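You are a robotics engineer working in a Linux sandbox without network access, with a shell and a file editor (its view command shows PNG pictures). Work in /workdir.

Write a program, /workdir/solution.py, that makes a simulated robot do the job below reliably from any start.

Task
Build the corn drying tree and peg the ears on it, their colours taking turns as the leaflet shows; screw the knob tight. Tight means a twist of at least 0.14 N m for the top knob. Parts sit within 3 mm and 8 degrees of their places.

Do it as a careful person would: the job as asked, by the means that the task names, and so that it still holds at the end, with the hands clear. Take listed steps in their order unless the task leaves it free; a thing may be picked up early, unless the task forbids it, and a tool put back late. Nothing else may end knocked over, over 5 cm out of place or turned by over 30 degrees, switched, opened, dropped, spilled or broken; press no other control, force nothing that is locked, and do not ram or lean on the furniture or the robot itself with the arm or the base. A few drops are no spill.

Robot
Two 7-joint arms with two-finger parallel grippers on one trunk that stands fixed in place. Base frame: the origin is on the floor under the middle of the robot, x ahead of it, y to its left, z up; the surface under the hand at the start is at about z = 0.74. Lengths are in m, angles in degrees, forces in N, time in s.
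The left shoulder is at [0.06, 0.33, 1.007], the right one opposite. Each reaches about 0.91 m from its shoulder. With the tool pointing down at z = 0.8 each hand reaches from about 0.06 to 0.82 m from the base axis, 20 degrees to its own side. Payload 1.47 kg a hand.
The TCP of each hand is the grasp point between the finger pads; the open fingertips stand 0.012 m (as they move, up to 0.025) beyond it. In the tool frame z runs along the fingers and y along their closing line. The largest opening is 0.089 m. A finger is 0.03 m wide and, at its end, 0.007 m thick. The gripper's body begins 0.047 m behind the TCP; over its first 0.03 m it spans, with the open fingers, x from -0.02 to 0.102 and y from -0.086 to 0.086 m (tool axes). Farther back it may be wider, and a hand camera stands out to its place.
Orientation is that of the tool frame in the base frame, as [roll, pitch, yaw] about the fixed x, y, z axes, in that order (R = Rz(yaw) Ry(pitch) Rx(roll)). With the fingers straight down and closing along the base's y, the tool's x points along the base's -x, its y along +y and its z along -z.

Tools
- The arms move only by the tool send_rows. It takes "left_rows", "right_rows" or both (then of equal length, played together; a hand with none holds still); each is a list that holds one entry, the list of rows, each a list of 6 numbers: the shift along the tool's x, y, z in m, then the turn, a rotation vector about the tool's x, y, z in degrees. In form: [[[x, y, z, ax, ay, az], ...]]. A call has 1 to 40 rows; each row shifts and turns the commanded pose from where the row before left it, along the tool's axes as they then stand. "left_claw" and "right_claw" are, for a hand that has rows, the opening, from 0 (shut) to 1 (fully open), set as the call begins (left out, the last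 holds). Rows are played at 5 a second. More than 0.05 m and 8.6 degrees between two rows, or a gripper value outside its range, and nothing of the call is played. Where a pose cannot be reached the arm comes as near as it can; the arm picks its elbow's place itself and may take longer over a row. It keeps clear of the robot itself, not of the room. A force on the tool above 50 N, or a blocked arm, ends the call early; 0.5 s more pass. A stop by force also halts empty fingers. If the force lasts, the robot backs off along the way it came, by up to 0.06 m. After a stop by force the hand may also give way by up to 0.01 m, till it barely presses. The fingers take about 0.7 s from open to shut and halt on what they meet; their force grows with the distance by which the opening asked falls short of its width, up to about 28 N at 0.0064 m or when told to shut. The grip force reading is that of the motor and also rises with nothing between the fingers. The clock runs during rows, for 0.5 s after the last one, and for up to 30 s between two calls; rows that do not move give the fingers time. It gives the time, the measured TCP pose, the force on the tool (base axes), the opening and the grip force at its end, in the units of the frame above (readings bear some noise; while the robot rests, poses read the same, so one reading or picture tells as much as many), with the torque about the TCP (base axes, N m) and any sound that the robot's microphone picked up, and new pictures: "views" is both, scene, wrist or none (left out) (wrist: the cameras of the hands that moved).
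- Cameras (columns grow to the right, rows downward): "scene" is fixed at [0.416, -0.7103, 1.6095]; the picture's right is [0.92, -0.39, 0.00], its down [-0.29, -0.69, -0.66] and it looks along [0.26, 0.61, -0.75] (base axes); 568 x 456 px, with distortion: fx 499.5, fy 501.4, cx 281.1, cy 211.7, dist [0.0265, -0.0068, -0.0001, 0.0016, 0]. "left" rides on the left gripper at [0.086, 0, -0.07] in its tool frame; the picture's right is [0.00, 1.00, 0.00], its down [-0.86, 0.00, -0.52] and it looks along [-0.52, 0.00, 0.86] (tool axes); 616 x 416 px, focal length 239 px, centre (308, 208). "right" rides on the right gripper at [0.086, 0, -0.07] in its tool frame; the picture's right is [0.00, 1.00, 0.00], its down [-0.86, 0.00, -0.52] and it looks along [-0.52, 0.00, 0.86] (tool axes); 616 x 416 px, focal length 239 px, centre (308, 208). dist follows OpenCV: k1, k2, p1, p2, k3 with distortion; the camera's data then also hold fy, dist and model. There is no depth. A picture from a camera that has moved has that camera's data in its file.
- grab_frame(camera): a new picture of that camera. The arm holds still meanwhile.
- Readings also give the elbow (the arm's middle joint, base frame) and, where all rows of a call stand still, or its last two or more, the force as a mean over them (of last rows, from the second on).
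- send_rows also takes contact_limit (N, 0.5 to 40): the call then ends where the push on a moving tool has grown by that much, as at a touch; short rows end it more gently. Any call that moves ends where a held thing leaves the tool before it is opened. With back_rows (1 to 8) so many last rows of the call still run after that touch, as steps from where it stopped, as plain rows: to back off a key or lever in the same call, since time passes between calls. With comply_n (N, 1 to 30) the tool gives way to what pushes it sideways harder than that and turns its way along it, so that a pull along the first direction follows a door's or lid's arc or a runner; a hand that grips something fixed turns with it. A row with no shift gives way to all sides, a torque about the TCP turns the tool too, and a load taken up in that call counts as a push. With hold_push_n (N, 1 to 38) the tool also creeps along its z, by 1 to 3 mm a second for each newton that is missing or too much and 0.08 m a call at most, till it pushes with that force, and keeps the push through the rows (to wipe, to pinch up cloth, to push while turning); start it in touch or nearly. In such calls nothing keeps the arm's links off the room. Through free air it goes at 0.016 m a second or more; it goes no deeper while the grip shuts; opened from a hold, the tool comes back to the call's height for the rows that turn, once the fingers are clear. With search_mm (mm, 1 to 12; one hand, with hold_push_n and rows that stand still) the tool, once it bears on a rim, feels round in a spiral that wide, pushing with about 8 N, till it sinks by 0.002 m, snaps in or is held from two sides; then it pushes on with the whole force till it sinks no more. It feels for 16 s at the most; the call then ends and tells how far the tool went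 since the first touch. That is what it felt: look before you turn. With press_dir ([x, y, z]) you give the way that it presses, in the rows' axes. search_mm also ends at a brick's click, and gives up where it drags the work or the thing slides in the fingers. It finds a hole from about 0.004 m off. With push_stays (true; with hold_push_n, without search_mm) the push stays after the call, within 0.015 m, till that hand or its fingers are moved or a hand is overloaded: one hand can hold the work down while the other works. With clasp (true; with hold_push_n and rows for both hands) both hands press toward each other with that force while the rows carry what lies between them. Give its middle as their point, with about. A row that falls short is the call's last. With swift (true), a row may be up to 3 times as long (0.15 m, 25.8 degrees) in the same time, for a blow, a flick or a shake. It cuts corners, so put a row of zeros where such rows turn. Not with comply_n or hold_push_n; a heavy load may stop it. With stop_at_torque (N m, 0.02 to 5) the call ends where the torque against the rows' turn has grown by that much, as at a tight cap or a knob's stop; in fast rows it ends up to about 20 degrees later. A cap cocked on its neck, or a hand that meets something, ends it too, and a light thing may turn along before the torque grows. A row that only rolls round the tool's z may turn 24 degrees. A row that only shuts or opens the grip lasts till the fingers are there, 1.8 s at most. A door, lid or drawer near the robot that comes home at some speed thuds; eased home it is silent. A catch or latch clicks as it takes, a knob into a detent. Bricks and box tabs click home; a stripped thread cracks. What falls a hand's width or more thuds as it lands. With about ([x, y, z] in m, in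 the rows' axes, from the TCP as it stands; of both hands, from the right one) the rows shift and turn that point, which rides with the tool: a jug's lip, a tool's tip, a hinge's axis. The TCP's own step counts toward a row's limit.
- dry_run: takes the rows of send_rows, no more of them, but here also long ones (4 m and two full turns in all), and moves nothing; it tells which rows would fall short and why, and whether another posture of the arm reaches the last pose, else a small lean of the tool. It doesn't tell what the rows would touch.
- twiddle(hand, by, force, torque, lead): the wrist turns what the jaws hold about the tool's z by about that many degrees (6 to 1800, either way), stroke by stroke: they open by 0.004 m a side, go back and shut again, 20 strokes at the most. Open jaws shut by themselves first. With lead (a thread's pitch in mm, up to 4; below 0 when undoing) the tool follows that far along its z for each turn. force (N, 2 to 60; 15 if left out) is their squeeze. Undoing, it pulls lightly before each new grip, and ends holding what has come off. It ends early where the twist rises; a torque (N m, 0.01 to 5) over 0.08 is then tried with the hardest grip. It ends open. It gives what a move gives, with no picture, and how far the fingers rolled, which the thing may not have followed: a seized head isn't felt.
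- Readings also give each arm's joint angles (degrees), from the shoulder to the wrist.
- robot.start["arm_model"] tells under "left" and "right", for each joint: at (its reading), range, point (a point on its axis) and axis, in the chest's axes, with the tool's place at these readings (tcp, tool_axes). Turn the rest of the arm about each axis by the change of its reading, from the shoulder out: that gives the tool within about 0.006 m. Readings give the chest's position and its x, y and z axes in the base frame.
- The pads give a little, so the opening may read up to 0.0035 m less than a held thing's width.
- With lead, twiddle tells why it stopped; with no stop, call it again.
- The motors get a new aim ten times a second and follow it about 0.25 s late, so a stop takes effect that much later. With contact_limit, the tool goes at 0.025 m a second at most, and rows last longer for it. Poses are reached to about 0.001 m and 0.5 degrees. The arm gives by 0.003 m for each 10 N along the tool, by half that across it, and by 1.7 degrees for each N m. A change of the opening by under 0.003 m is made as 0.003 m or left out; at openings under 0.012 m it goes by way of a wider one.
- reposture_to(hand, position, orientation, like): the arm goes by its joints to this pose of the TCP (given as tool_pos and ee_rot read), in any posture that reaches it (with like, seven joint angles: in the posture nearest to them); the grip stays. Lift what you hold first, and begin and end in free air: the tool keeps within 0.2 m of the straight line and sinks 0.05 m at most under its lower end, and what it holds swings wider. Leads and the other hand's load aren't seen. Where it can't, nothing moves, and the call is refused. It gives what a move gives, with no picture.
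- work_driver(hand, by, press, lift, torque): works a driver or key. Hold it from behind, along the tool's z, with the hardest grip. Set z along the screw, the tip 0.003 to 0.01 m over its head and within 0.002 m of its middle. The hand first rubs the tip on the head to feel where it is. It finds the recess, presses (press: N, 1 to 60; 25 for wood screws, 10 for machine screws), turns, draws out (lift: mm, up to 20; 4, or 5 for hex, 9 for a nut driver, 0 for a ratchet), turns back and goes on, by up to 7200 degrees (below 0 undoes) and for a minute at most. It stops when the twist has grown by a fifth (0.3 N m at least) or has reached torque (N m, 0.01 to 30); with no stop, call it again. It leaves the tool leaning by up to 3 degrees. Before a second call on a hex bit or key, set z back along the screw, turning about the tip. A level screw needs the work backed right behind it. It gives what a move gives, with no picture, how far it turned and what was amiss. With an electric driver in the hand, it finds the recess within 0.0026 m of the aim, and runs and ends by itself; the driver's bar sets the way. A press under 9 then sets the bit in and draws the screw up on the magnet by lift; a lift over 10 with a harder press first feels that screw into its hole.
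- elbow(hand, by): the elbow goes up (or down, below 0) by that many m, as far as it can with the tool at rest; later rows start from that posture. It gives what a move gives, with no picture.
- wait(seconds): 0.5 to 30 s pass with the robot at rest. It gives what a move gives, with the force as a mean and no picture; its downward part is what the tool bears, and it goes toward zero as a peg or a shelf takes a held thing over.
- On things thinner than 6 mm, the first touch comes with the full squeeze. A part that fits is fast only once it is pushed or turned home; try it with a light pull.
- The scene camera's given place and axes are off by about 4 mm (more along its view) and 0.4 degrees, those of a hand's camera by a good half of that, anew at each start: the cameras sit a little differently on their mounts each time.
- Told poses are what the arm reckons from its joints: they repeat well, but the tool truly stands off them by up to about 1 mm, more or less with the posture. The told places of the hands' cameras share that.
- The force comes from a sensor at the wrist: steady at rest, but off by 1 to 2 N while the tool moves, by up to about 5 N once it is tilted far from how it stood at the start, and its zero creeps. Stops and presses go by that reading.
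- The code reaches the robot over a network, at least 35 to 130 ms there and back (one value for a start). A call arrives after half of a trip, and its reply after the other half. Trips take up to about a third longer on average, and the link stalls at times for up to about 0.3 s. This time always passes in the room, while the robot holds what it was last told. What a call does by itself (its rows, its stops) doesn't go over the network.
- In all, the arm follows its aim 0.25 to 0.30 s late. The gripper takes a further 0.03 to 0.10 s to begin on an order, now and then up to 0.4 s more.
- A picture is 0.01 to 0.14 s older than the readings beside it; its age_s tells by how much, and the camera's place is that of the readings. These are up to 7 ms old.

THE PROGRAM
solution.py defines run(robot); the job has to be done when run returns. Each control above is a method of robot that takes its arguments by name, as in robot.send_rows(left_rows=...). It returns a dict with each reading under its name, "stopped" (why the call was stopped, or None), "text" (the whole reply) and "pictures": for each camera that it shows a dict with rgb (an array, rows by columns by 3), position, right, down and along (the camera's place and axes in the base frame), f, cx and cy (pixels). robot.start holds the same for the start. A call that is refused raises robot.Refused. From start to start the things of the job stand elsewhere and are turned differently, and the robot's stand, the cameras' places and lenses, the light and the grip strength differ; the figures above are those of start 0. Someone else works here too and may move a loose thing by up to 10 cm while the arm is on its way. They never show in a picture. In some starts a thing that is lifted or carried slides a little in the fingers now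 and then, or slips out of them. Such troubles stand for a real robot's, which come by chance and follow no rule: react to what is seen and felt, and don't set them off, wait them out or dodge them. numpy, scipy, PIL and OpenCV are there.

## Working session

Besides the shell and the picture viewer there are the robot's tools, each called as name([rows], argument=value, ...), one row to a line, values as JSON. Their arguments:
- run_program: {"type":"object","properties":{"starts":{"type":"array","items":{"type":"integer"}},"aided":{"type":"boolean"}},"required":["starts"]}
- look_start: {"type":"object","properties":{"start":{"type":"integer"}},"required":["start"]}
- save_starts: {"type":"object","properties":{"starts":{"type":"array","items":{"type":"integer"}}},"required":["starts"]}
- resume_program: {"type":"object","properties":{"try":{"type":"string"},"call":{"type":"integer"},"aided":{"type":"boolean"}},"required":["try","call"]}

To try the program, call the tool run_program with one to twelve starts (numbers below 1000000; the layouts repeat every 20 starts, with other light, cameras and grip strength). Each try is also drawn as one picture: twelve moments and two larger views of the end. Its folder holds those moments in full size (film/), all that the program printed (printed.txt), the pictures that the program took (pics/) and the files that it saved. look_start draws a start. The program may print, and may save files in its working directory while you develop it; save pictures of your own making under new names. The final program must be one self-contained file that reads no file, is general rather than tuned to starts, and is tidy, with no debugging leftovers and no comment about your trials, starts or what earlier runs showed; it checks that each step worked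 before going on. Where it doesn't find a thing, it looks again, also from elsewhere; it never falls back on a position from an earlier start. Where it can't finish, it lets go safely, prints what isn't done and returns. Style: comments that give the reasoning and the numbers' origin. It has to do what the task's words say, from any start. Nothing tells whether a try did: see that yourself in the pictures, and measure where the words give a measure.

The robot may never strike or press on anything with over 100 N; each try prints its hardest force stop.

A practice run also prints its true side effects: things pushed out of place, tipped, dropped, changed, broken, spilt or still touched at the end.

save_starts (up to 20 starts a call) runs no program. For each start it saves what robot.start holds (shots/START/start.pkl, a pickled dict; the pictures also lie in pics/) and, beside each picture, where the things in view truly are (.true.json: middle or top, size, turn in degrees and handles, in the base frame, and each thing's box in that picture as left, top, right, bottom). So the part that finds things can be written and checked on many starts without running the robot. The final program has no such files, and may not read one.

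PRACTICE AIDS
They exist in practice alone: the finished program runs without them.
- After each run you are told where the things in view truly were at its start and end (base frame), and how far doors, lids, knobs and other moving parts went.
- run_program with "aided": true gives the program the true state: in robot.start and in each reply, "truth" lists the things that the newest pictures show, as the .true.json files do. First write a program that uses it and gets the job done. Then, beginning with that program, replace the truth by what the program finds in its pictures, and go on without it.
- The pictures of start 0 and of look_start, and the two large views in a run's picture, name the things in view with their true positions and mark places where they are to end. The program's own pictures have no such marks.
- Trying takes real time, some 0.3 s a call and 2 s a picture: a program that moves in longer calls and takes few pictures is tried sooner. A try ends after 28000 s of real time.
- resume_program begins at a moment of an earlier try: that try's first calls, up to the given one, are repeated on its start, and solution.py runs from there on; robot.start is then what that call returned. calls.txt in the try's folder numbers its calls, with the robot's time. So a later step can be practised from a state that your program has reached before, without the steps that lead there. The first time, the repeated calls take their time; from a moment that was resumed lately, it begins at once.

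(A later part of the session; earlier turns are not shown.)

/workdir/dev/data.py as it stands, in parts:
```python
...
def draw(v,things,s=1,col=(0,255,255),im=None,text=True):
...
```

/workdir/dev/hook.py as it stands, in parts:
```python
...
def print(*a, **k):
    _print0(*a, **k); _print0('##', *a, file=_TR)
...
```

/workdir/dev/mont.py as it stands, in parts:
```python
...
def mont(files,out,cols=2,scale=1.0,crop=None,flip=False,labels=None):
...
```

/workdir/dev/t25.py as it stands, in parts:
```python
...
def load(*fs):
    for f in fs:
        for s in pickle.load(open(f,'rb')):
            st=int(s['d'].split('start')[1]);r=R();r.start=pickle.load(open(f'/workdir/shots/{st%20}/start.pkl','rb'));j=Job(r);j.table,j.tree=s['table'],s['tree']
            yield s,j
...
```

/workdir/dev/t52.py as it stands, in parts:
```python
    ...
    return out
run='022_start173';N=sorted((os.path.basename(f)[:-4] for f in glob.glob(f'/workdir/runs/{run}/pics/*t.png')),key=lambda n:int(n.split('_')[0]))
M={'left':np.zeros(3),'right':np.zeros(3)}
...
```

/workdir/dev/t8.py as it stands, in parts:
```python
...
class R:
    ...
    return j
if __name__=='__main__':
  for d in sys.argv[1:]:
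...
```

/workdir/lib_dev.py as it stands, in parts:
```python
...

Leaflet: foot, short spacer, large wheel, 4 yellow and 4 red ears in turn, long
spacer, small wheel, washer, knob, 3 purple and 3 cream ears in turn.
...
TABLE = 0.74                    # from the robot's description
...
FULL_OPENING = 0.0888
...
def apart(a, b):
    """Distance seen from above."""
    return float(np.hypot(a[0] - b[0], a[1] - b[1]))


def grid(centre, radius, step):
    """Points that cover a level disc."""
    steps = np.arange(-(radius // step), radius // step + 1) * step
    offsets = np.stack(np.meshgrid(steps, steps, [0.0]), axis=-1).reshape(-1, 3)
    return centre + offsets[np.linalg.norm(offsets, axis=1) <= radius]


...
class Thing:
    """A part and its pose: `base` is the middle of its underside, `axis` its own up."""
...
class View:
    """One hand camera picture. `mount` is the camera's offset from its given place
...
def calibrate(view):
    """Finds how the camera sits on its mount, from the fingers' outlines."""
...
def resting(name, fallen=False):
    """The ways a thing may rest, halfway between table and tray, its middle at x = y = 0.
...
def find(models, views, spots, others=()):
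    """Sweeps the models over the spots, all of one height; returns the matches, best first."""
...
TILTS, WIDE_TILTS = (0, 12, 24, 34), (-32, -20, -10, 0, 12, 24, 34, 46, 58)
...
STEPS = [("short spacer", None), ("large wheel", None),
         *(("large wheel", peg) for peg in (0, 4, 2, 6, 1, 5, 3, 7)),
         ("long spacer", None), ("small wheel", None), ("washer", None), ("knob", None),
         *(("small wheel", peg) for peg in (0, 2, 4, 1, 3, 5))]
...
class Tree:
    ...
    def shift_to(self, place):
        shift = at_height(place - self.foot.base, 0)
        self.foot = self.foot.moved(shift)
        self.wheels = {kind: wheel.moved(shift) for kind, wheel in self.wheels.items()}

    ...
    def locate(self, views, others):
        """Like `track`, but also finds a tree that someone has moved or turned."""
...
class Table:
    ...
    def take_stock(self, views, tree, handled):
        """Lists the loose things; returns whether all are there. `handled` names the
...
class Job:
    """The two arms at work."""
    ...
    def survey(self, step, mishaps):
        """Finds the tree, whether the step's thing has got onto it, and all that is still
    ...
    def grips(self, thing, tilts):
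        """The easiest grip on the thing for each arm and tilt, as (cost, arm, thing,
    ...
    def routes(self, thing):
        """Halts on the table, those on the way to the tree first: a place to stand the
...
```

View /workdir/runs/030_start209/film.png

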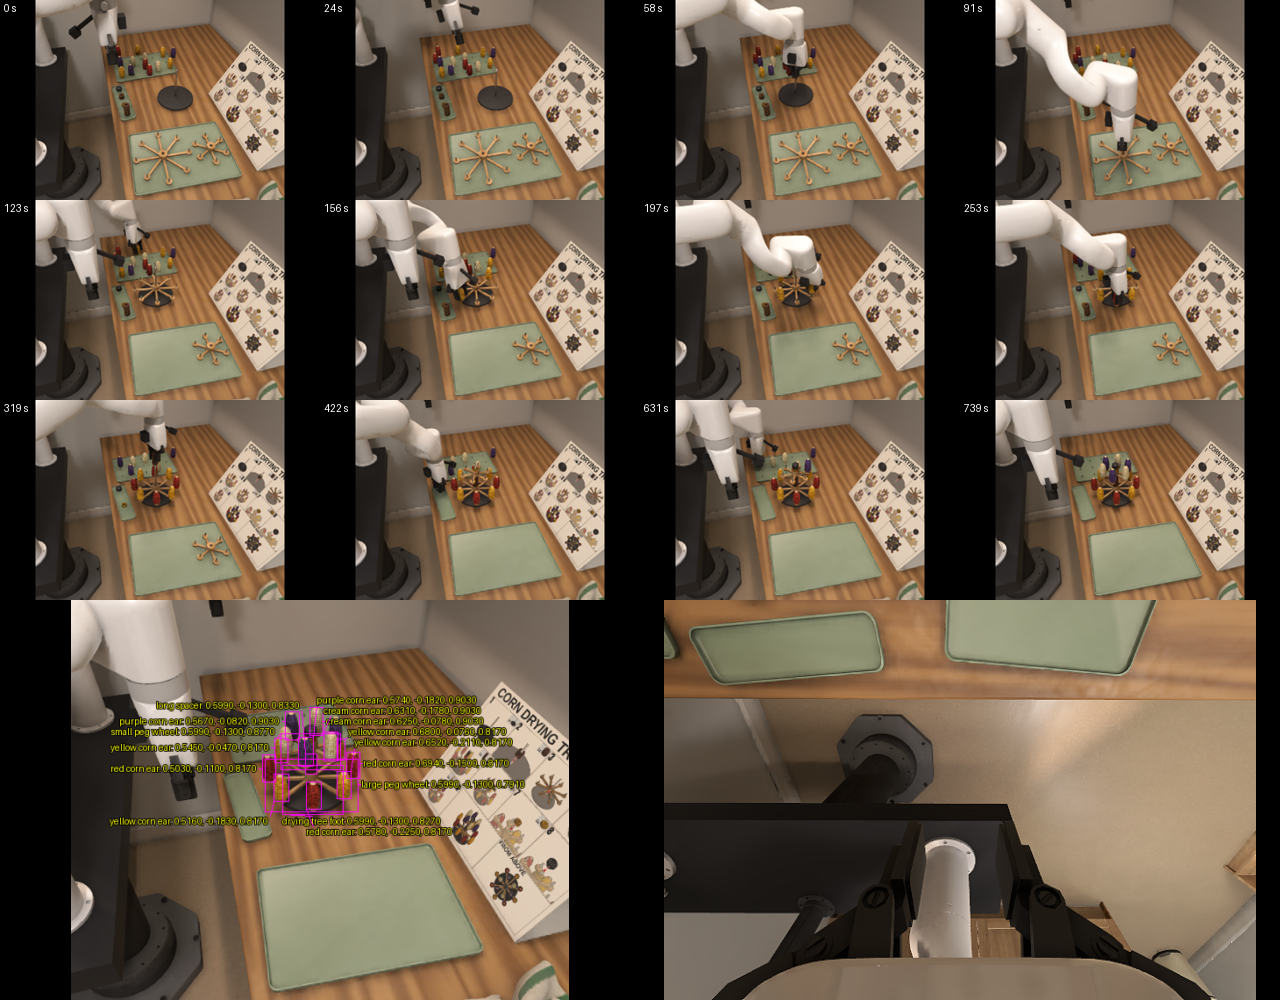

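```bash
cd /workdir/dev; cat > t56.py <<'E'
from data import *
ims=[];lab=[]
for d in sorted(glob.glob(f'/workdir/runs/{sys.argv[1]}_start*')):
    f=max(glob.glob(d+'/pics/*t.png'),key=lambda f:int(os.path.basename(f).split('_')[0]))
    im=np.array(Image.open(f).convert('RGB'));ims.append(cv2.resize((255*(im/255)**0.8).astype(np.uint8),None,fx=.7,fy=.7,interpolation=cv2.INTER_AREA));lab.append(d[-3:])
mont(ims,'/workdir/v/a.png',4,1,labels=lab)
ims=[]
for d in sorted(glob.glob(f'/workdir/runs/{sys.argv[1]}_start*')):
    im=np.array(Image.open(sorted(glob.glob(d+'/film/*.png'))[-1]).convert('RGB'));h,w=im.shape[:2]
    ims.append(cv2.resize(im[int(.05*h):int(.55*h),int(.22*w):int(.62*w)],(430,430),interpolation=cv2.INTER_CUBIC))
mont(ims,'/workdir/v/b.png',4,1,labels=lab)
E
python3 t56.py 030; grep -B5 -A1 'did not close on the small' ../runs/027_start165/trace.txt | cut -c1-260; grep -l 'did not close' ../runs/*/printed.txt | xargs grep -h 'did not close' | sort | uniq -c
```

```text
1048.2 r travel/go/_move1/move [ 668.5 -307.3  847.9] h15 t12 w42.4 F[-0.1  0.4  0.2] Tz-0.01 q[-8, 27, 10, 105, -2, 36, -13] e[24, -35, 124] PIC136 
      fit place_exactly small wheel [ 670.5 -308.7  744. ] d[ 0.5 -0.   0. ] ax[0. 0.] yaw30.2 s0.97 n1
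1052.0 r take/pick/reach_down/feel [ 667.8 -309.5  780.6] h15 t12 w42.4 F[-0.1  0.4  0.6] Tz0.0 q[-7, 34, 9, 107, -3, 28, -12] e[27, -35, 122]  
1053.3 r take/pick/grip/set_opening [ 667.7 -309.6  781.3] h15 t12 w0.0 F[0.  0.4 0.7] Tz0.0 q[-7, 34, 9, 107, -3, 28, -12] e[27, -35, 122]  
1054.5 r take/pick/grip/set_opening [ 667.7 -309.6  781.3] h15 t12 w42.0 F[-0.1  0.5  0.2] Tz-0.01 q[-7, 34, 9, 107, -3, 28, -12] e[27, -35, 122]  
## Mishap: the fingers did not close on the small wheel
1057.9 r travel/go/_move1/move [ 539.8  -69.1 1029.8] h0 t10 w88.8 F[-0.1  0.5  0.2] Tz-0.01 q[15, 6, 17, 102, -8, 64, 34] e[14, -29, 129] PIC137 
      1 Mishap: the fingers did not close on the knob
      1 Mishap: the fingers did not close on the long spacer
      1 Mishap: the fingers did not close on the short spacer
     10 Mishap: the fingers did not close on the small wheel
      2 Mishap: the fingers did not close on the washer
```

View /workdir/v/b.png

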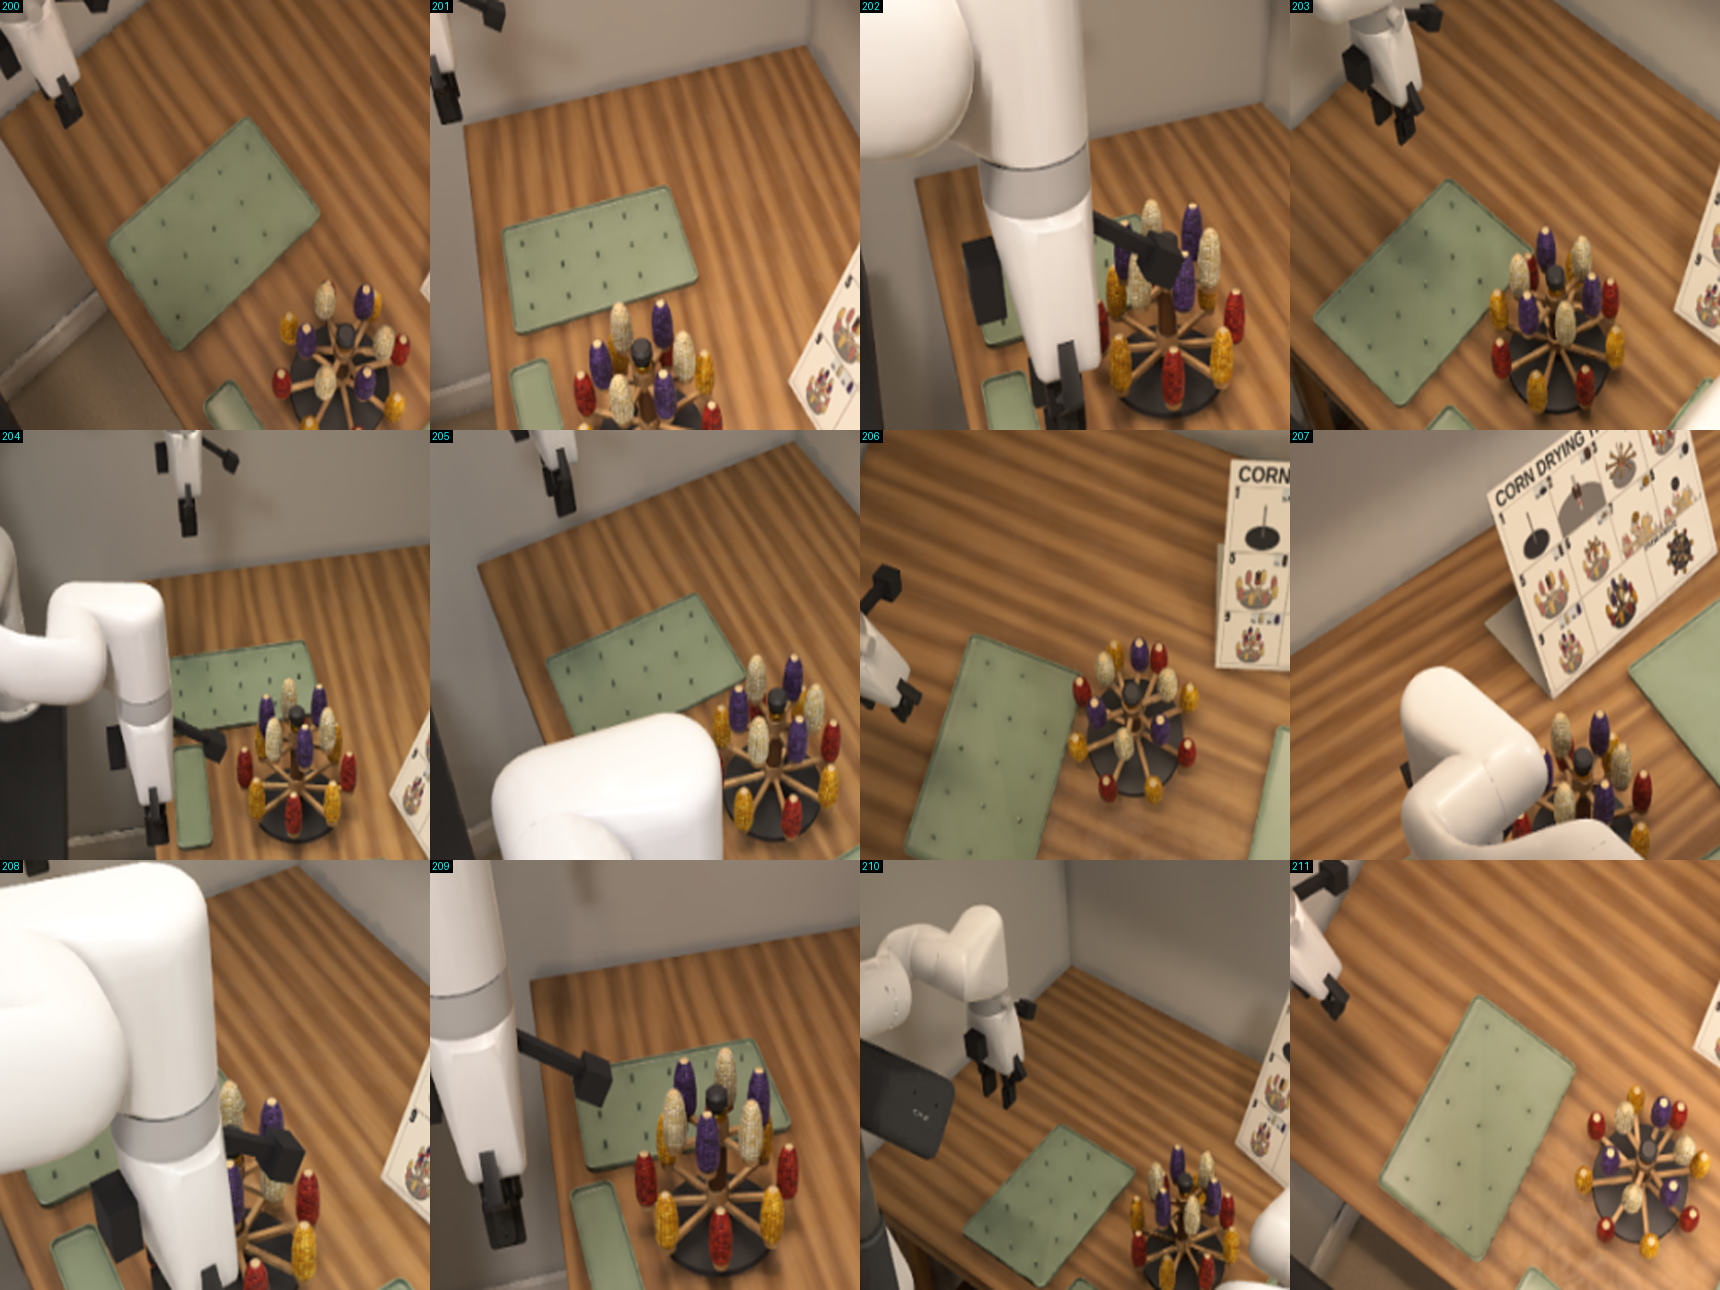

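View /workdir/v/a.png

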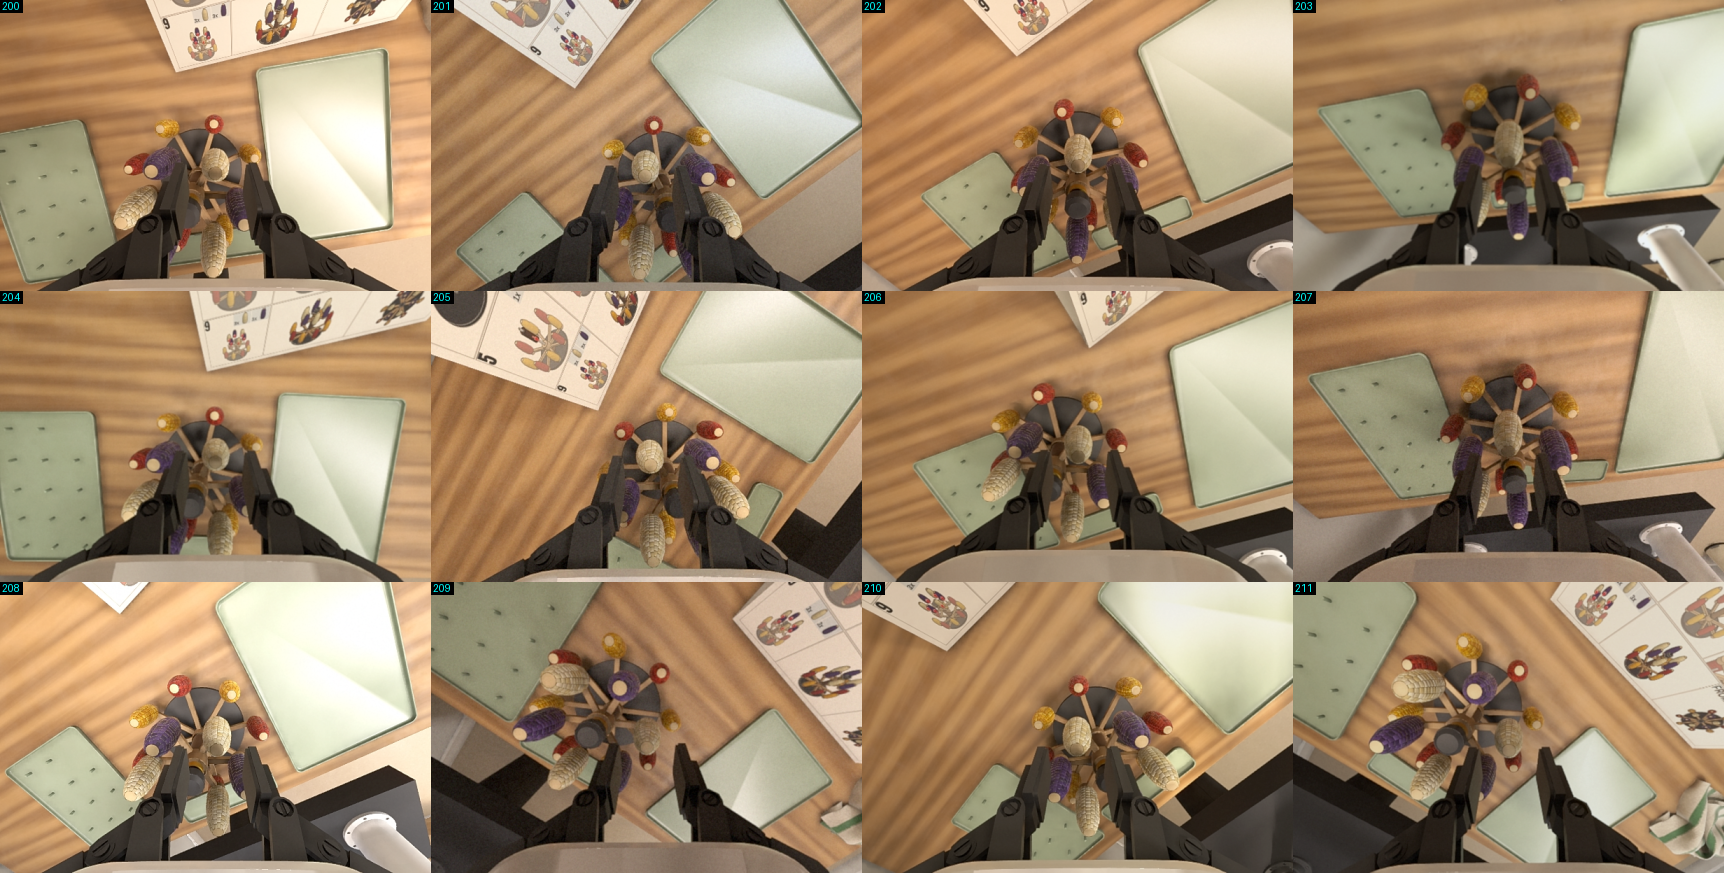

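```bash
cd /workdir/dev; cat > t57.py <<'E'
from data import *
def view(run,n,M):
    j=json.load(open(f'/workdir/runs/{run}/pics/{n}.json'));rgb=np.array(Image.open(f'/workdir/runs/{run}/pics/{n}.png').convert('RGB'))
    return View({**j,'rgb':rgb},FULL_OPENING if n[:3]=='000' else .042,M)
for run,kind,c,names in [('030_start209','small wheel',(.7,-.46),['146_right','160_right','163_right']),('030_start201','foot',(.68,0),None)]:
    N=sorted((os.path.basename(f)[:-4] for f in glob.glob(f'/workdir/runs/{run}/pics/*right.png')),key=lambda n:int(n.split('_')[0]))
    M=np.zeros(3);calibrate(view(run,N[0],M))
    for n in names or N[1:8]:
        v=view(run,n,M);print(run,n,[(x.base,round(x.score,2)) for x in find(resting(kind),[v],grid(np.array([*c,TABLE]),.14,.0025))[:1]])
E
python3 t57.py
```

```text
030_start209 146_right [(array([ 0.717, -0.483,  0.742]), np.float64(0.78))]
030_start209 160_right [(array([ 0.67 , -0.448,  0.742]), np.float64(0.69))]
030_start209 163_right []
030_start201 003_right [(array([0.68 , 0.007, 0.74 ]), np.float64(0.81))]
030_start201 005_right [(array([0.68 , 0.007, 0.74 ]), np.float64(0.9))]
030_start201 006_right []
030_start201 016_right [(array([0.67 , 0.098, 0.74 ]), np.float64(0.76))]
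030_start201 017_right [(array([0.67 , 0.098, 0.74 ]), np.float64(0.71))]
030_start201 019_right [(array([0.67 , 0.098, 0.74 ]), np.float64(0.89))]
030_start201 020_right []
```

run_program(starts=[212,213,214,215,216,217,218,219], aided=false)

```text
start 212: the program ran to its end; ended at 721 s after 200 calls; force stops 0; side effects: none; picture: runs/031_start212/film.png
truly, at the start (base frame, m): drying tree foot middle [0.676, -0.04, 0.827], turned 27.0 degrees; short spacer middle [0.448, -0.007, 0.754], turned -82.0 degrees; large peg wheel middle [0.526, -0.37, 0.758], turned -94.0 degrees; yellow corn ear middle [0.644, 0.183, 0.776], turned -118.0 degrees; red corn ear middle [0.411, 0.341, 0.772], turned -79.0 degrees; yellow corn ear middle [0.726, 0.364, 0.772], turned 104.0 degrees; red corn ear middle [0.411, 0.193, 0.772], turned -151.0 degrees; yellow corn ear middle [0.465, 0.154, 0.776], turned -90.0 degrees; red corn ear middle [0.595, 0.22, 0.776], turned -90.0 degrees; yellow corn ear middle [0.675, 0.248, 0.776], turned 149.0 degrees; red corn ear middle [0.595, 0.154, 0.776], turned -90.0 degrees; long spacer middle [0.464, -0.119, 0.774], turned -82.0 degrees; small peg wheel middle [0.708, -0.383, 0.758], turned -94.0 degrees; purple corn ear middle [0.783, 0.258, 0.772], turned -154.0 degrees; cream corn ear middle [0.614, 0.383, 0.772], turned 137.0 degrees; purple corn ear middle [0.503, 0.219, 0.776], turned -148.0 degrees
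truly, at the end (base frame, m): drying tree foot middle [0.655, -0.041, 0.827], turned 28.0 degrees; short spacer middle [0.654, -0.041, 0.767], turned -131.0 degrees; large peg wheel middle [0.654, -0.041, 0.791], turned -59.0 degrees; yellow corn ear middle [0.604, 0.043, 0.817], turned -144.0 degrees; red corn ear middle [0.678, 0.055, 0.817], turned -92.0 degrees; yellow corn ear middle [0.738, 0.01, 0.817], turned 109.0 degrees; red corn ear middle [0.559, -0.016, 0.817], turned 177.0 degrees; yellow corn ear middle [0.704, -0.125, 0.817], turned -47.0 degrees; red corn ear middle [0.63, -0.135, 0.817], turned -88.0 degrees; yellow corn ear middle [0.57, -0.09, 0.817], turned 75.0 degrees; red corn ear middle [0.749, -0.064, 0.817], turned -97.0 degrees; long spacer middle [0.654, -0.041, 0.833], turned -22.0 degrees; small peg wheel middle [0.654, -0.041, 0.877], turned -58.0 degrees; purple corn ear middle [0.712, -0.039, 0.903], turned -129.0 degrees; cream corn ear middle [0.681, 0.01, 0.903], turned 130.0 degrees; purple corn ear middle [0.624, 0.008, 0.903], turned -174.0 degrees
Mishap: the short spacer is not seen in its seat
Done: the tree is built, the knob is tight and all ears are pegged.

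start 213: the program ran to its end; ended at 717 s after 195 calls; force stops 0; side effects: none; picture: runs/031_start213/film.png
truly, at the start (base frame, m): drying tree foot middle [0.663, -0.002, 0.827], turned -24.0 degrees; short spacer middle [0.456, 0.016, 0.754], turned -85.0 degrees; large peg wheel middle [0.539, -0.293, 0.758], turned -92.0 degrees; yellow corn ear middle [0.784, 0.374, 0.772], turned -57.0 degrees; red corn ear middle [0.465, 0.27, 0.776], turned -90.0 degrees; yellow corn ear middle [0.728, 0.294, 0.776], turned 96.0 degrees; red corn ear middle [0.513, 0.414, 0.772], turned 38.0 degrees; yellow corn ear middle [0.465, 0.204, 0.776], turned -90.0 degrees; red corn ear middle [0.595, 0.27, 0.776], turned -90.0 degrees; yellow corn ear middle [0.662, 0.411, 0.772], turned 126.0 degrees; red corn ear middle [0.616, 0.21, 0.776], turned -168.0 degrees; long spacer middle [0.467, -0.096, 0.774], turned -85.0 degrees; small peg wheel middle [0.721, -0.301, 0.758], turned -92.0 degrees; purple corn ear middle [0.784, 0.243, 0.772], turned 147.0 degrees; cream corn ear middle [0.572, 0.44, 0.772], turned -162.0 degrees; purple corn ear middle [0.531, 0.289, 0.776], turned -95.0 degrees
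truly, at the end (base frame, m): drying tree foot middle [0.641, -0.013, 0.827], turned -21.0 degrees; large peg wheel middle [0.641, -0.013, 0.791], turned -58.0 degrees; yellow corn ear middle [0.589, 0.07, 0.817], turned -92.0 degrees; red corn ear middle [0.546, 0.008, 0.817], turned -142.0 degrees; yellow corn ear middle [0.558, -0.065, 0.817], turned 40.0 degrees; red corn ear middle [0.663, 0.083, 0.817], turned 3.0 degrees; yellow corn ear middle [0.694, -0.096, 0.817], turned -54.0 degrees; red corn ear middle [0.62, -0.109, 0.817], turned -88.0 degrees; yellow corn ear middle [0.724, 0.04, 0.817], turned 112.0 degrees; red corn ear middle [0.736, -0.035, 0.817], turned 115.0 degrees; long spacer middle [0.641, -0.012, 0.833], turned -139.0 degrees; small peg wheel middle [0.641, -0.013, 0.877], turned -86.0 degrees; purple corn ear middle [0.689, 0.019, 0.903], turned 153.0 degrees; cream corn ear middle [0.637, 0.046, 0.903], turned 155.0 degrees; purple corn ear middle [0.589, 0.013, 0.903], turned -148.0 degrees; cream corn ear middle [0.593, -0.045, 0.903], turned 145.0 degrees
Done: the tree is built, the knob is tight and all ears are pegged.

start 214: the program ran to its end; ended at 677 s after 190 calls; force stops 0; side effects: none; picture: runs/031_start214/film.png
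truly, at the start (base frame, m): drying tree foot middle [0.589, 0.016, 0.827], turned 177.0 degrees; short spacer middle [0.405, 0.063, 0.754], turned -85.0 degrees; large peg wheel middle [0.492, -0.237, 0.758], turned -92.0 degrees; yellow corn ear middle [0.655, 0.461, 0.772], turned -126.0 degrees; red corn ear middle [0.375, 0.458, 0.772], turned -129.0 degrees; yellow corn ear middle [0.734, 0.381, 0.772], turned 5.0 degrees; red corn ear middle [0.415, 0.386, 0.776], turned -90.0 degrees; yellow corn ear middle [0.415, 0.254, 0.776], turned -90.0 degrees; red corn ear middle [0.543, 0.272, 0.776], turned -147.0 degrees; yellow corn ear middle [0.59, 0.34, 0.776], turned -1.0 degrees; red corn ear middle [0.692, 0.241, 0.776], turned 176.0 degrees; long spacer middle [0.415, -0.049, 0.774], turned -85.0 degrees; small peg wheel middle [0.674, -0.242, 0.758], turned -92.0 degrees; purple corn ear middle [0.64, 0.328, 0.776], turned -27.0 degrees; cream corn ear middle [0.545, 0.386, 0.776], turned -90.0 degrees; purple corn ear middle [0.478, 0.478, 0.772], turned 32.0 degrees
truly, at the end (base frame, m): drying tree foot middle [0.588, 0.016, 0.827], turned 177.0 degrees; large peg wheel middle [0.588, 0.016, 0.791], turned -77.0 degrees; yellow corn ear middle [0.684, 0.039, 0.817], turned 158.0 degrees; red corn ear middle [0.641, 0.1, 0.817], turned -153.0 degrees; yellow corn ear middle [0.567, 0.112, 0.817], turned -22.0 degrees; red corn ear middle [0.537, -0.067, 0.817], turned -136.0 degrees; yellow corn ear middle [0.611, -0.079, 0.817], turned -126.0 degrees; red corn ear middle [0.505, 0.068, 0.817], turned 141.0 degrees; yellow corn ear middle [0.493, -0.006, 0.817], turned -36.0 degrees; red corn ear middle [0.671, -0.036, 0.817], turned 170.0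 degrees; long spacer middle [0.589, 0.016, 0.833], turned -120.0 degrees; small peg wheel middle [0.589, 0.017, 0.877], turned -76.0 degrees; purple corn ear middle [0.534, 0.033, 0.903], turned -70.0 degrees; cream corn ear middle [0.574, 0.073, 0.903], turned -115.0 degrees; purple corn ear middle [0.63, 0.057, 0.903], turned 28.0 degrees; cream corn ear middle [0.547, -0.023, 0.903], turned -134.0 degrees
Done: the tree is built, the knob is tight and all ears are pegged.

start 215: the program ran to its end; ended at 676 s after 186 calls; force stops 0; side effects: none; picture: runs/031_start215/film.png
truly, at the start (base frame, m): drying tree foot middle [0.625, -0.066, 0.827], turned -36.0 degrees; short spacer middle [0.441, -0.041, 0.754], turned -94.0 degrees; large peg wheel middle [0.538, -0.36, 0.758], turned -90.0 degrees; yellow corn ear middle [0.781, 0.297, 0.772], turned -179.0 degrees; red corn ear middle [0.469, 0.376, 0.772], turned 59.0 degrees; yellow corn ear middle [0.729, 0.304, 0.776], turned 110.0 degrees; red corn ear middle [0.495, 0.242, 0.776], turned -165.0 degrees; yellow corn ear middle [0.448, 0.139, 0.776], turned 148.0 degrees; red corn ear middle [0.595, 0.22, 0.776], turned -90.0 degrees; yellow corn ear middle [0.663, 0.312, 0.776], turned -173.0 degrees; red corn ear middle [0.595, 0.154, 0.776], turned -90.0 degrees; long spacer middle [0.434, -0.154, 0.774], turned -94.0 degrees; small peg wheel middle [0.72, -0.36, 0.758], turned -90.0 degrees; purple corn ear middle [0.709, 0.228, 0.776], turned 53.0 degrees; cream corn ear middle [0.65, 0.252, 0.776], turned 60.0 degrees; purple corn ear middle [0.528, 0.383, 0.772], turned -31.0 degrees
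truly, at the end (base frame, m): drying tree foot middle [0.625, -0.066, 0.827], turned -36.0 degrees; short spacer middle [0.625, -0.066, 0.767], turned -93.0 degrees; large peg wheel middle [0.625, -0.066, 0.791], turned -64.0 degrees; yellow corn ear middle [0.582, 0.022, 0.817], turned 154.0 degrees; red corn ear middle [0.657, 0.027, 0.817], turned 24.0 degrees; yellow corn ear middle [0.713, -0.022, 0.817], turned 67.0 degrees; red corn ear middle [0.533, -0.035, 0.817], turned 142.0 degrees; yellow corn ear middle [0.668, -0.153, 0.817], turned 112.0 degrees; red corn ear middle [0.594, -0.158, 0.817], turned -109.0 degrees; yellow corn ear middle [0.538, -0.109, 0.817], turned 103.0 degrees; red corn ear middle [0.718, -0.097, 0.817], turned -106.0 degrees; long spacer middle [0.625, -0.066, 0.833], turned -117.0 degrees; small peg wheel middle [0.625, -0.066, 0.877], turned -63.0 degrees; purple corn ear middle [0.568, -0.063, 0.903], turned 29.0 degrees; cream corn ear middle [0.599, -0.015, 0.903], turned 75.0 degrees; purple corn ear middle [0.657, -0.017, 0.903], turned -36.0 degrees
Done: the tree is built, the knob is tight and all ears are pegged.

start 216: the program ran to its end; ended at 695 s after 201 calls; force stops 0; side effects: none; picture: runs/031_start216/film.png
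truly, at the start (base frame, m): drying tree foot middle [0.729, -0.082, 0.827], turned -29.0 degrees; short spacer middle [0.499, -0.055, 0.754], turned -83.0 degrees; large peg wheel middle [0.588, -0.36, 0.758], turned -90.0 degrees; yellow corn ear middle [0.774, 0.36, 0.772], turned -152.0 degrees; red corn ear middle [0.558, 0.287, 0.776], turned -146.0 degrees; yellow corn ear middle [0.83, 0.29, 0.772], turned -25.0 degrees; red corn ear middle [0.454, 0.169, 0.772], turned -43.0 degrees; yellow corn ear middle [0.515, 0.154, 0.776], turned -90.0 degrees; red corn ear middle [0.761, 0.297, 0.776], turned -138.0 degrees; yellow corn ear middle [0.71, 0.286, 0.776], turned -90.0 degrees; red corn ear middle [0.683, 0.157, 0.776], turned -92.0 degrees; long spacer middle [0.512, -0.167, 0.774], turned -83.0 degrees; small peg wheel middle [0.77, -0.36, 0.758], turned -90.0 degrees; purple corn ear middle [0.834, 0.361, 0.772], turned 94.0 degrees; cream corn ear middle [0.644, 0.386, 0.772], turned -157.0 degrees; purple corn ear middle [0.549, 0.382, 0.772], turned 82.0 degrees
truly, at the end (base frame, m): drying tree foot middle [0.657, -0.055, 0.827], turned -33.0 degrees; large peg wheel middle [0.657, -0.055, 0.791], turned -26.0 degrees; yellow corn ear middle [0.75, -0.024, 0.817], turned -157.0 degrees; red corn ear middle [0.614, -0.143, 0.817], turned 126.0 degrees; yellow corn ear middle [0.689, -0.147, 0.817], turned -81.0 degrees; red corn ear middle [0.569, -0.012, 0.817], turned -86.0 degrees; yellow corn ear middle [0.626, 0.038, 0.817], turned -105.0 degrees; red corn ear middle [0.701, 0.033, 0.817], turned -155.0 degrees; yellow corn ear middle [0.565, -0.086, 0.817], turned -157.0 degrees; red corn ear middle [0.745, -0.098, 0.817], turned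 -110.0 degrees; long spacer middle [0.658, -0.056, 0.833], turned -127.0 degrees; small peg wheel middle [0.658, -0.055, 0.877], turned -43.0 degrees; purple corn ear middle [0.714, -0.038, 0.903], turned 77.0 degrees; cream corn ear middle [0.671, 0.001, 0.903], turned 158.0 degrees; purple corn ear middle [0.616, -0.016, 0.903], turned 35.0 degrees; cream corn ear middle [0.7, -0.095, 0.903], turned 9.0 degrees
Done: the tree is built, the knob is tight and all ears are pegged.

start 217: the program ran to its end; ended at 724 s after 201 calls; force stops 0; side effects: none; picture: runs/031_start217/film.png
truly, at the start (base frame, m): drying tree foot middle [0.684, -0.129, 0.827], turned 5.0 degrees; short spacer middle [0.447, -0.061, 0.754], turned -81.0 degrees; large peg wheel middle [0.539, -0.428, 0.758], turned -91.0 degrees; yellow corn ear middle [0.71, 0.117, 0.776], turned 141.0 degrees; red corn ear middle [0.578, 0.164, 0.776], turned 163.0 degrees; yellow corn ear middle [0.777, 0.231, 0.772], turned -66.0 degrees; red corn ear middle [0.421, 0.323, 0.772], turned 104.0 degrees; yellow corn ear middle [0.465, 0.104, 0.776], turned -90.0 degrees; red corn ear middle [0.782, 0.129, 0.772], turned 162.0 degrees; yellow corn ear middle [0.66, 0.236, 0.776], turned -90.0 degrees; red corn ear middle [0.607, 0.091, 0.776], turned -146.0 degrees; long spacer middle [0.466, -0.172, 0.774], turned -81.0 degrees; small peg wheel middle [0.721, -0.43, 0.758], turned -91.0 degrees; purple corn ear middle [0.72, 0.258, 0.776], turned -91.0 degrees; cream corn ear middle [0.624, 0.313, 0.772], turned -107.0 degrees; purple corn ear middle [0.511, 0.18, 0.776], turned 55.0 degrees
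truly, at the end (base frame, m): drying tree foot middle [0.624, -0.095, 0.827], turned 16.0 degrees; short spacer middle [0.625, -0.095, 0.767], turned -80.0 degrees; large peg wheel middle [0.625, -0.095, 0.791], turned -57.0 degrees; yellow corn ear middle [0.679, -0.176, 0.817], turned 95.0 degrees; red corn ear middle [0.529, -0.075, 0.817], turned 120.0 degrees; yellow corn ear middle [0.543, -0.148, 0.817], turned -102.0 degrees; red corn ear middle [0.645, 0.001, 0.817], turned 75.0 degrees; yellow corn ear middle [0.571, -0.013, 0.817], turned -99.0 degrees; red corn ear middle [0.605, -0.19, 0.817], turned 155.0 degrees; yellow corn ear middle [0.706, -0.04, 0.817], turned -115.0 degrees; red corn ear middle [0.72, -0.115, 0.817], turned -99.0 degrees; long spacer middle [0.624, -0.095, 0.833], turned -53.0 degrees; small peg wheel middle [0.624, -0.095, 0.877], turned -56.0 degrees; purple corn ear middle [0.682, -0.091, 0.903], turned -55.0 degrees; cream corn ear middle [0.649, -0.043, 0.903], turned -162.0 degrees; purple corn ear middle [0.591, -0.047, 0.903], turned 80.0 degrees
Done: the tree is built, the knob is tight and all ears are pegged.

start 218: the program ran to its end; ended at 715 s after 203 calls; force stops 0; side effects: none; picture: runs/031_start218/film.png
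truly, at the start (base frame, m): drying tree foot middle [0.602, -0.139, 0.827], turned 7.0 degrees; short spacer middle [0.402, -0.06, 0.754], turned -85.0 degrees; large peg wheel middle [0.493, -0.417, 0.758], turned -90.0 degrees; yellow corn ear middle [0.713, 0.311, 0.772], turned 167.0 degrees; red corn ear middle [0.482, 0.261, 0.776], turned -77.0 degrees; yellow corn ear middle [0.73, 0.228, 0.772], turned 136.0 degrees; red corn ear middle [0.535, 0.216, 0.776], turned 9.0 degrees; yellow corn ear middle [0.415, 0.104, 0.776], turned -90.0 degrees; red corn ear middle [0.545, 0.17, 0.776], turned -90.0 degrees; yellow corn ear middle [0.54, 0.327, 0.772], turned 28.0 degrees; red corn ear middle [0.522, 0.095, 0.776], turned 160.0 degrees; long spacer middle [0.411, -0.172, 0.774], turned -85.0 degrees; small peg wheel middle [0.675, -0.418, 0.758], turned -90.0 degrees; purple corn ear middle [0.673, 0.211, 0.776], turned 18.0 degrees; cream corn ear middle [0.613, 0.299, 0.772], turned 159.0 degrees; purple corn ear middle [0.368, 0.293, 0.772], turned 146.0 degrees
truly, at the end (base frame, m): drying tree foot middle [0.594, -0.133, 0.827], turned 8.0 degrees; large peg wheel middle [0.593, -0.133, 0.791], turned -54.0 degrees; yellow corn ear middle [0.672, -0.075, 0.817], turned 133.0 degrees; red corn ear middle [0.609, -0.035, 0.817], turned -101.0 degrees; red corn ear middle [0.497, -0.117, 0.817], turned 6.0 degrees; yellow corn ear middle [0.651, -0.212, 0.817], turned -136.0 degrees; red corn ear middle [0.689, -0.148, 0.817], turned -74.0 degrees; yellow corn ear middle [0.536, -0.053, 0.817], turned 1.0 degrees; red corn ear middle [0.578, -0.229, 0.817], turned 157.0 degrees; long spacer middle [0.594, -0.133, 0.833], turned -130.0 degrees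; small peg wheel middle [0.594, -0.133, 0.877], turned -55.0 degrees; purple corn ear middle [0.561, -0.086, 0.903], turned -8.0 degrees; cream corn ear middle [0.618, -0.081, 0.903], turned 165.0 degrees; purple corn ear middle [0.652, -0.127, 0.903], turned 81.0 degrees; cream corn ear middle [0.627, -0.18, 0.903], turned -158.0 degrees; purple corn ear middle [0.57, -0.185, 0.903], turned -38.0 degrees
Done: the tree is built, the knob is tight and all ears are pegged.

start 219: the program ran to its end; ended at 1645 s after 374 calls; force stops 0; side effects: none; picture: runs/031_start219/film.png
truly, at the start (base frame, m): drying tree foot middle [0.718, -0.088, 0.827], turned -58.0 degrees; short spacer middle [0.504, -0.059, 0.754], turned -99.0 degrees; large peg wheel middle [0.588, -0.41, 0.758], turned -90.0 degrees; yellow corn ear middle [0.826, 0.259, 0.772], turned 23.0 degrees; red corn ear middle [0.562, 0.196, 0.776], turned 85.0 degrees; yellow corn ear middle [0.765, 0.296, 0.772], turned -158.0 degrees; red corn ear middle [0.626, 0.173, 0.776], turned -125.0 degrees; yellow corn ear middle [0.515, 0.104, 0.776], turned -90.0 degrees; red corn ear middle [0.832, 0.16, 0.772], turned -102.0 degrees; yellow corn ear middle [0.666, 0.312, 0.772], turned -78.0 degrees; red corn ear middle [0.714, 0.078, 0.776], turned 50.0 degrees; long spacer middle [0.486, -0.171, 0.774], turned -99.0 degrees; small peg wheel middle [0.77, -0.41, 0.758], turned -90.0 degrees; purple corn ear middle [0.762, 0.144, 0.776], turned -29.0 degrees; cream corn ear middle [0.693, 0.258, 0.776], turned -166.0 degrees; purple corn ear middle [0.461, 0.264, 0.772], turned -67.0 degrees
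truly, at the end (base frame, m): drying tree foot middle [0.647, -0.084, 0.827], turned -41.0 degrees; short spacer middle [0.648, -0.084, 0.767], turned -124.0 degrees; large peg wheel middle [0.648, -0.084, 0.791], turned -56.0 degrees; yellow corn ear middle [0.728, -0.029, 0.817], turned -16.0 degrees; red corn ear middle [0.55, 0.123, 0.758], turned 22.0 degrees; yellow corn ear middle [0.567, -0.139, 0.817], turned 164.0 degrees; red corn ear middle [0.666, 0.012, 0.817], turned -120.0 degrees; yellow corn ear middle [0.703, -0.165, 0.817], turned -117.0 degrees; red corn ear middle [0.63, -0.18, 0.817], turned -144.0 degrees; yellow corn ear middle [0.592, -0.003, 0.817], turned -84.0 degrees; red corn ear middle [0.551, -0.066, 0.817], turned 6.0 degrees; long spacer middle [0.647, -0.084, 0.833], turned -50.0 degrees; small peg wheel middle [0.647, -0.084, 0.877], turned -57.0 degrees; purple corn ear middle [0.616, -0.036, 0.903], turned -55.0 degrees; cream corn ear middle [0.589, -0.087, 0.903], turned -172.0 degrees; purple corn ear middle [0.704, -0.082, 0.903], turned -14.0 degrees
Mishap: the foot is no longer where it was
Mishap: the left hand was stopped: stopped in row 8 (left hand): the held thing left the tool; the commanded pose is now the measured one
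Mishap: no red ear can be brought to the tree
Mishap: no red ear can be brought to the tree
Mishap: no red ear can be brought to the tree
Mishap: no red ear can be brought to the tree
Mishap: no red ear can be brought to the tree
Mishap: no red ear can be brought to the tree
Mishap: the knob is not screwed home
Mishap: no red ear can be brought to the tree
Mishap: no red ear can be brought to the tree
Mishap: no red ear can be brought to the tree
Mishap: no red ear can be brought to the tree
Mishap: no red ear can be brought to the tree
Mishap: no red ear can be brought to the tree
Not done: the tree lacks 1 x red ear
```

```bash
cd /workdir; ls runs/031_start219/pics | grep png | sort -n | sed 's/.png//; s/_left/l/; s/_right/r/' | tr '\n' ' '; grep -n twiddle runs/031_start219/calls.txt
```

```text
000l 000r 000_scene 003r 005r 006r 010l 012l 013l 017r 018r 020r 021r 024l 026l 027l 031r 038r 039r 040r 045r 054r 055r 059r 065r 067l 071l 076l 077l 081l 086l 087l 091l 096l 098r 102r 107r 109l 113l 117l 118l 122l 127l 128l 131l 132l 134l 135l 137r 138r 139r 142l 146l 150l 151l 153l 154l 156r 157r 158r 159r 161r 162r 164l 165l 166l 167l 169l 170l 172r 173r 174r 175r 177r 178r 180l 181l 182l 183l 185l 186l 188r 189r 190r 191r 192r 194r 197l 198l 199l 200l 202l 203l 205r 209r 210r 211r 213r 214r 216l 217l 218l 219l 220l 221l 223r 225r 226r 227r 228r 229r 231l 232l 233l 236r 239r 248r 249r 252r 258r 259r 262r 266r 267r 270r 275r 276r 286r 287r 288r 289r 291l 292l 293l 295r 298r 300l 304l 308l 309l 312l 316l 318r 321r 325r 328l 331l 335l 336l 339l 343l 344l 347l 352l 353l 354l 355l 357r 358r 359r 360r 362r 363r 365l 366l 367l 368l 369l 370l 372r 373r 374r 375r 377r 378r 381l 382l 383l 384l 385l 386l 388r 389r 390r 391r 393r 394r 397l 398l 399l 400l 401l 402l 405r 406r 407r 409r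 411r 412r 414l 415l 416l 417l 418l 419l 421r 422r 423r 424r 425r 426r 428l 429l 430l 232:232 943.0 s twiddle
233:233 993.3 s twiddle
234:234 1043.6 s twiddle
235:235 1055.2 s twiddle
247:247 1098.6 s twiddle
```

```bash
cd /workdir/dev; cat > t58.py <<'E'
# offline: start 219's pictures after the slip
from t8 import *
import copy
def views(run,names,mounts):
    out=[]
    for n in names:
        j=json.load(open(f'/workdir/runs/{run}/pics/{n}.json'));rgb=np.array(Image.open(f'/workdir/runs/{run}/pics/{n}.png').convert('RGB'))
        v=View({**j,'rgb':rgb},FULL_OPENING,mounts[n.split('_')[1]]);v.rgb=rgb;out.append(v)
    return out
if __name__=='__main__':
  run='031_start219';N=sorted((os.path.basename(f)[:-4] for f in glob.glob(f'/workdir/runs/{run}/pics/*t.png')),key=lambda n:int(n.split('_')[0]))
  M={'left':np.zeros(3),'right':np.zeros(3)}
  for v in views(run,N[:2],M):calibrate(v)
  r=R();r.start=pickle.load(open('/workdir/shots/19/start.pkl','rb'));j=Job(r);V=views(run,N[2:8],M);j.look_around=lambda h:V;j.survey(STEPS[0],0)
  j.tree.shift_to(np.array([.647,-.084,0]));step=('large wheel',1)
  j.tree.wheels['large wheel']=Thing('large wheel',np.array([.648,-.084,.777]),yaw=-56);S=[];ims=[]
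  for first,n in(('132_left',10),('421_right',20)):
    j.tree.done=[s for s in STEPS[:n] if s!=step]
    if n>10:j.tree.wheels['small wheel']=Thing('small wheel',np.array([.647,-.084,.863]),yaw=3)
    i=N.index(first);V=views(run,N[i:i+6] if n==10 else N[-6:],M);print(j.tree.locate(V,[]),j.table.take_stock(V,j.tree,'red ear'))
    for t in j.table.loose:
        if t.name=='red ear':
            print(t.middle,t.axis,t.lean,t.extent,t.score,[(g[1].side,round(g[4][1]),g[4][2]) for g in j.grips(t,WIDE_TILTS)],len(j.routes(t)))
            v=min(V,key=lambda v:apart(v.eye,t.middle));ims.append(draw(v,[t]))
    S.append(copy.deepcopy((j.tree,j.table)))
  pickle.dump(S,open('cache/219.pkl','wb'));mont(ims,'/workdir/v/a.png',2,1)
E
python3 t58.py
```

```text
True True
[0.713 0.078 0.776] [0. 0. 1.] 0.0 (np.float64(0.744), np.float64(0.8075)) 0.9668674698795181 [('left', 85, -32), ('left', 105, -20), ('left', -165, -10), ('left', 15, 0), ('left', 15, 12), ('left', -65, 24), ('left', -95, 34), ('left', -55, 46), ('left', -45, 58), ('right', 25, 24)] 1703
True True
[0.549 0.123 0.759] [-0.564  0.821 -0.089] 95.13103062424729 (np.float64(0.7442574551718303), np.float64(0.7757856514757372)) 0.8342391304347826 [('left', -55, -20), ('left', -55, -10), ('left', -55, 0), ('left', -55, 12), ('left', -55, 46), ('right', -55, -20), ('right', -55, -10), ('right', 125, 0), ('right', 125, 12), ('right', 125, 24)] 1872
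```

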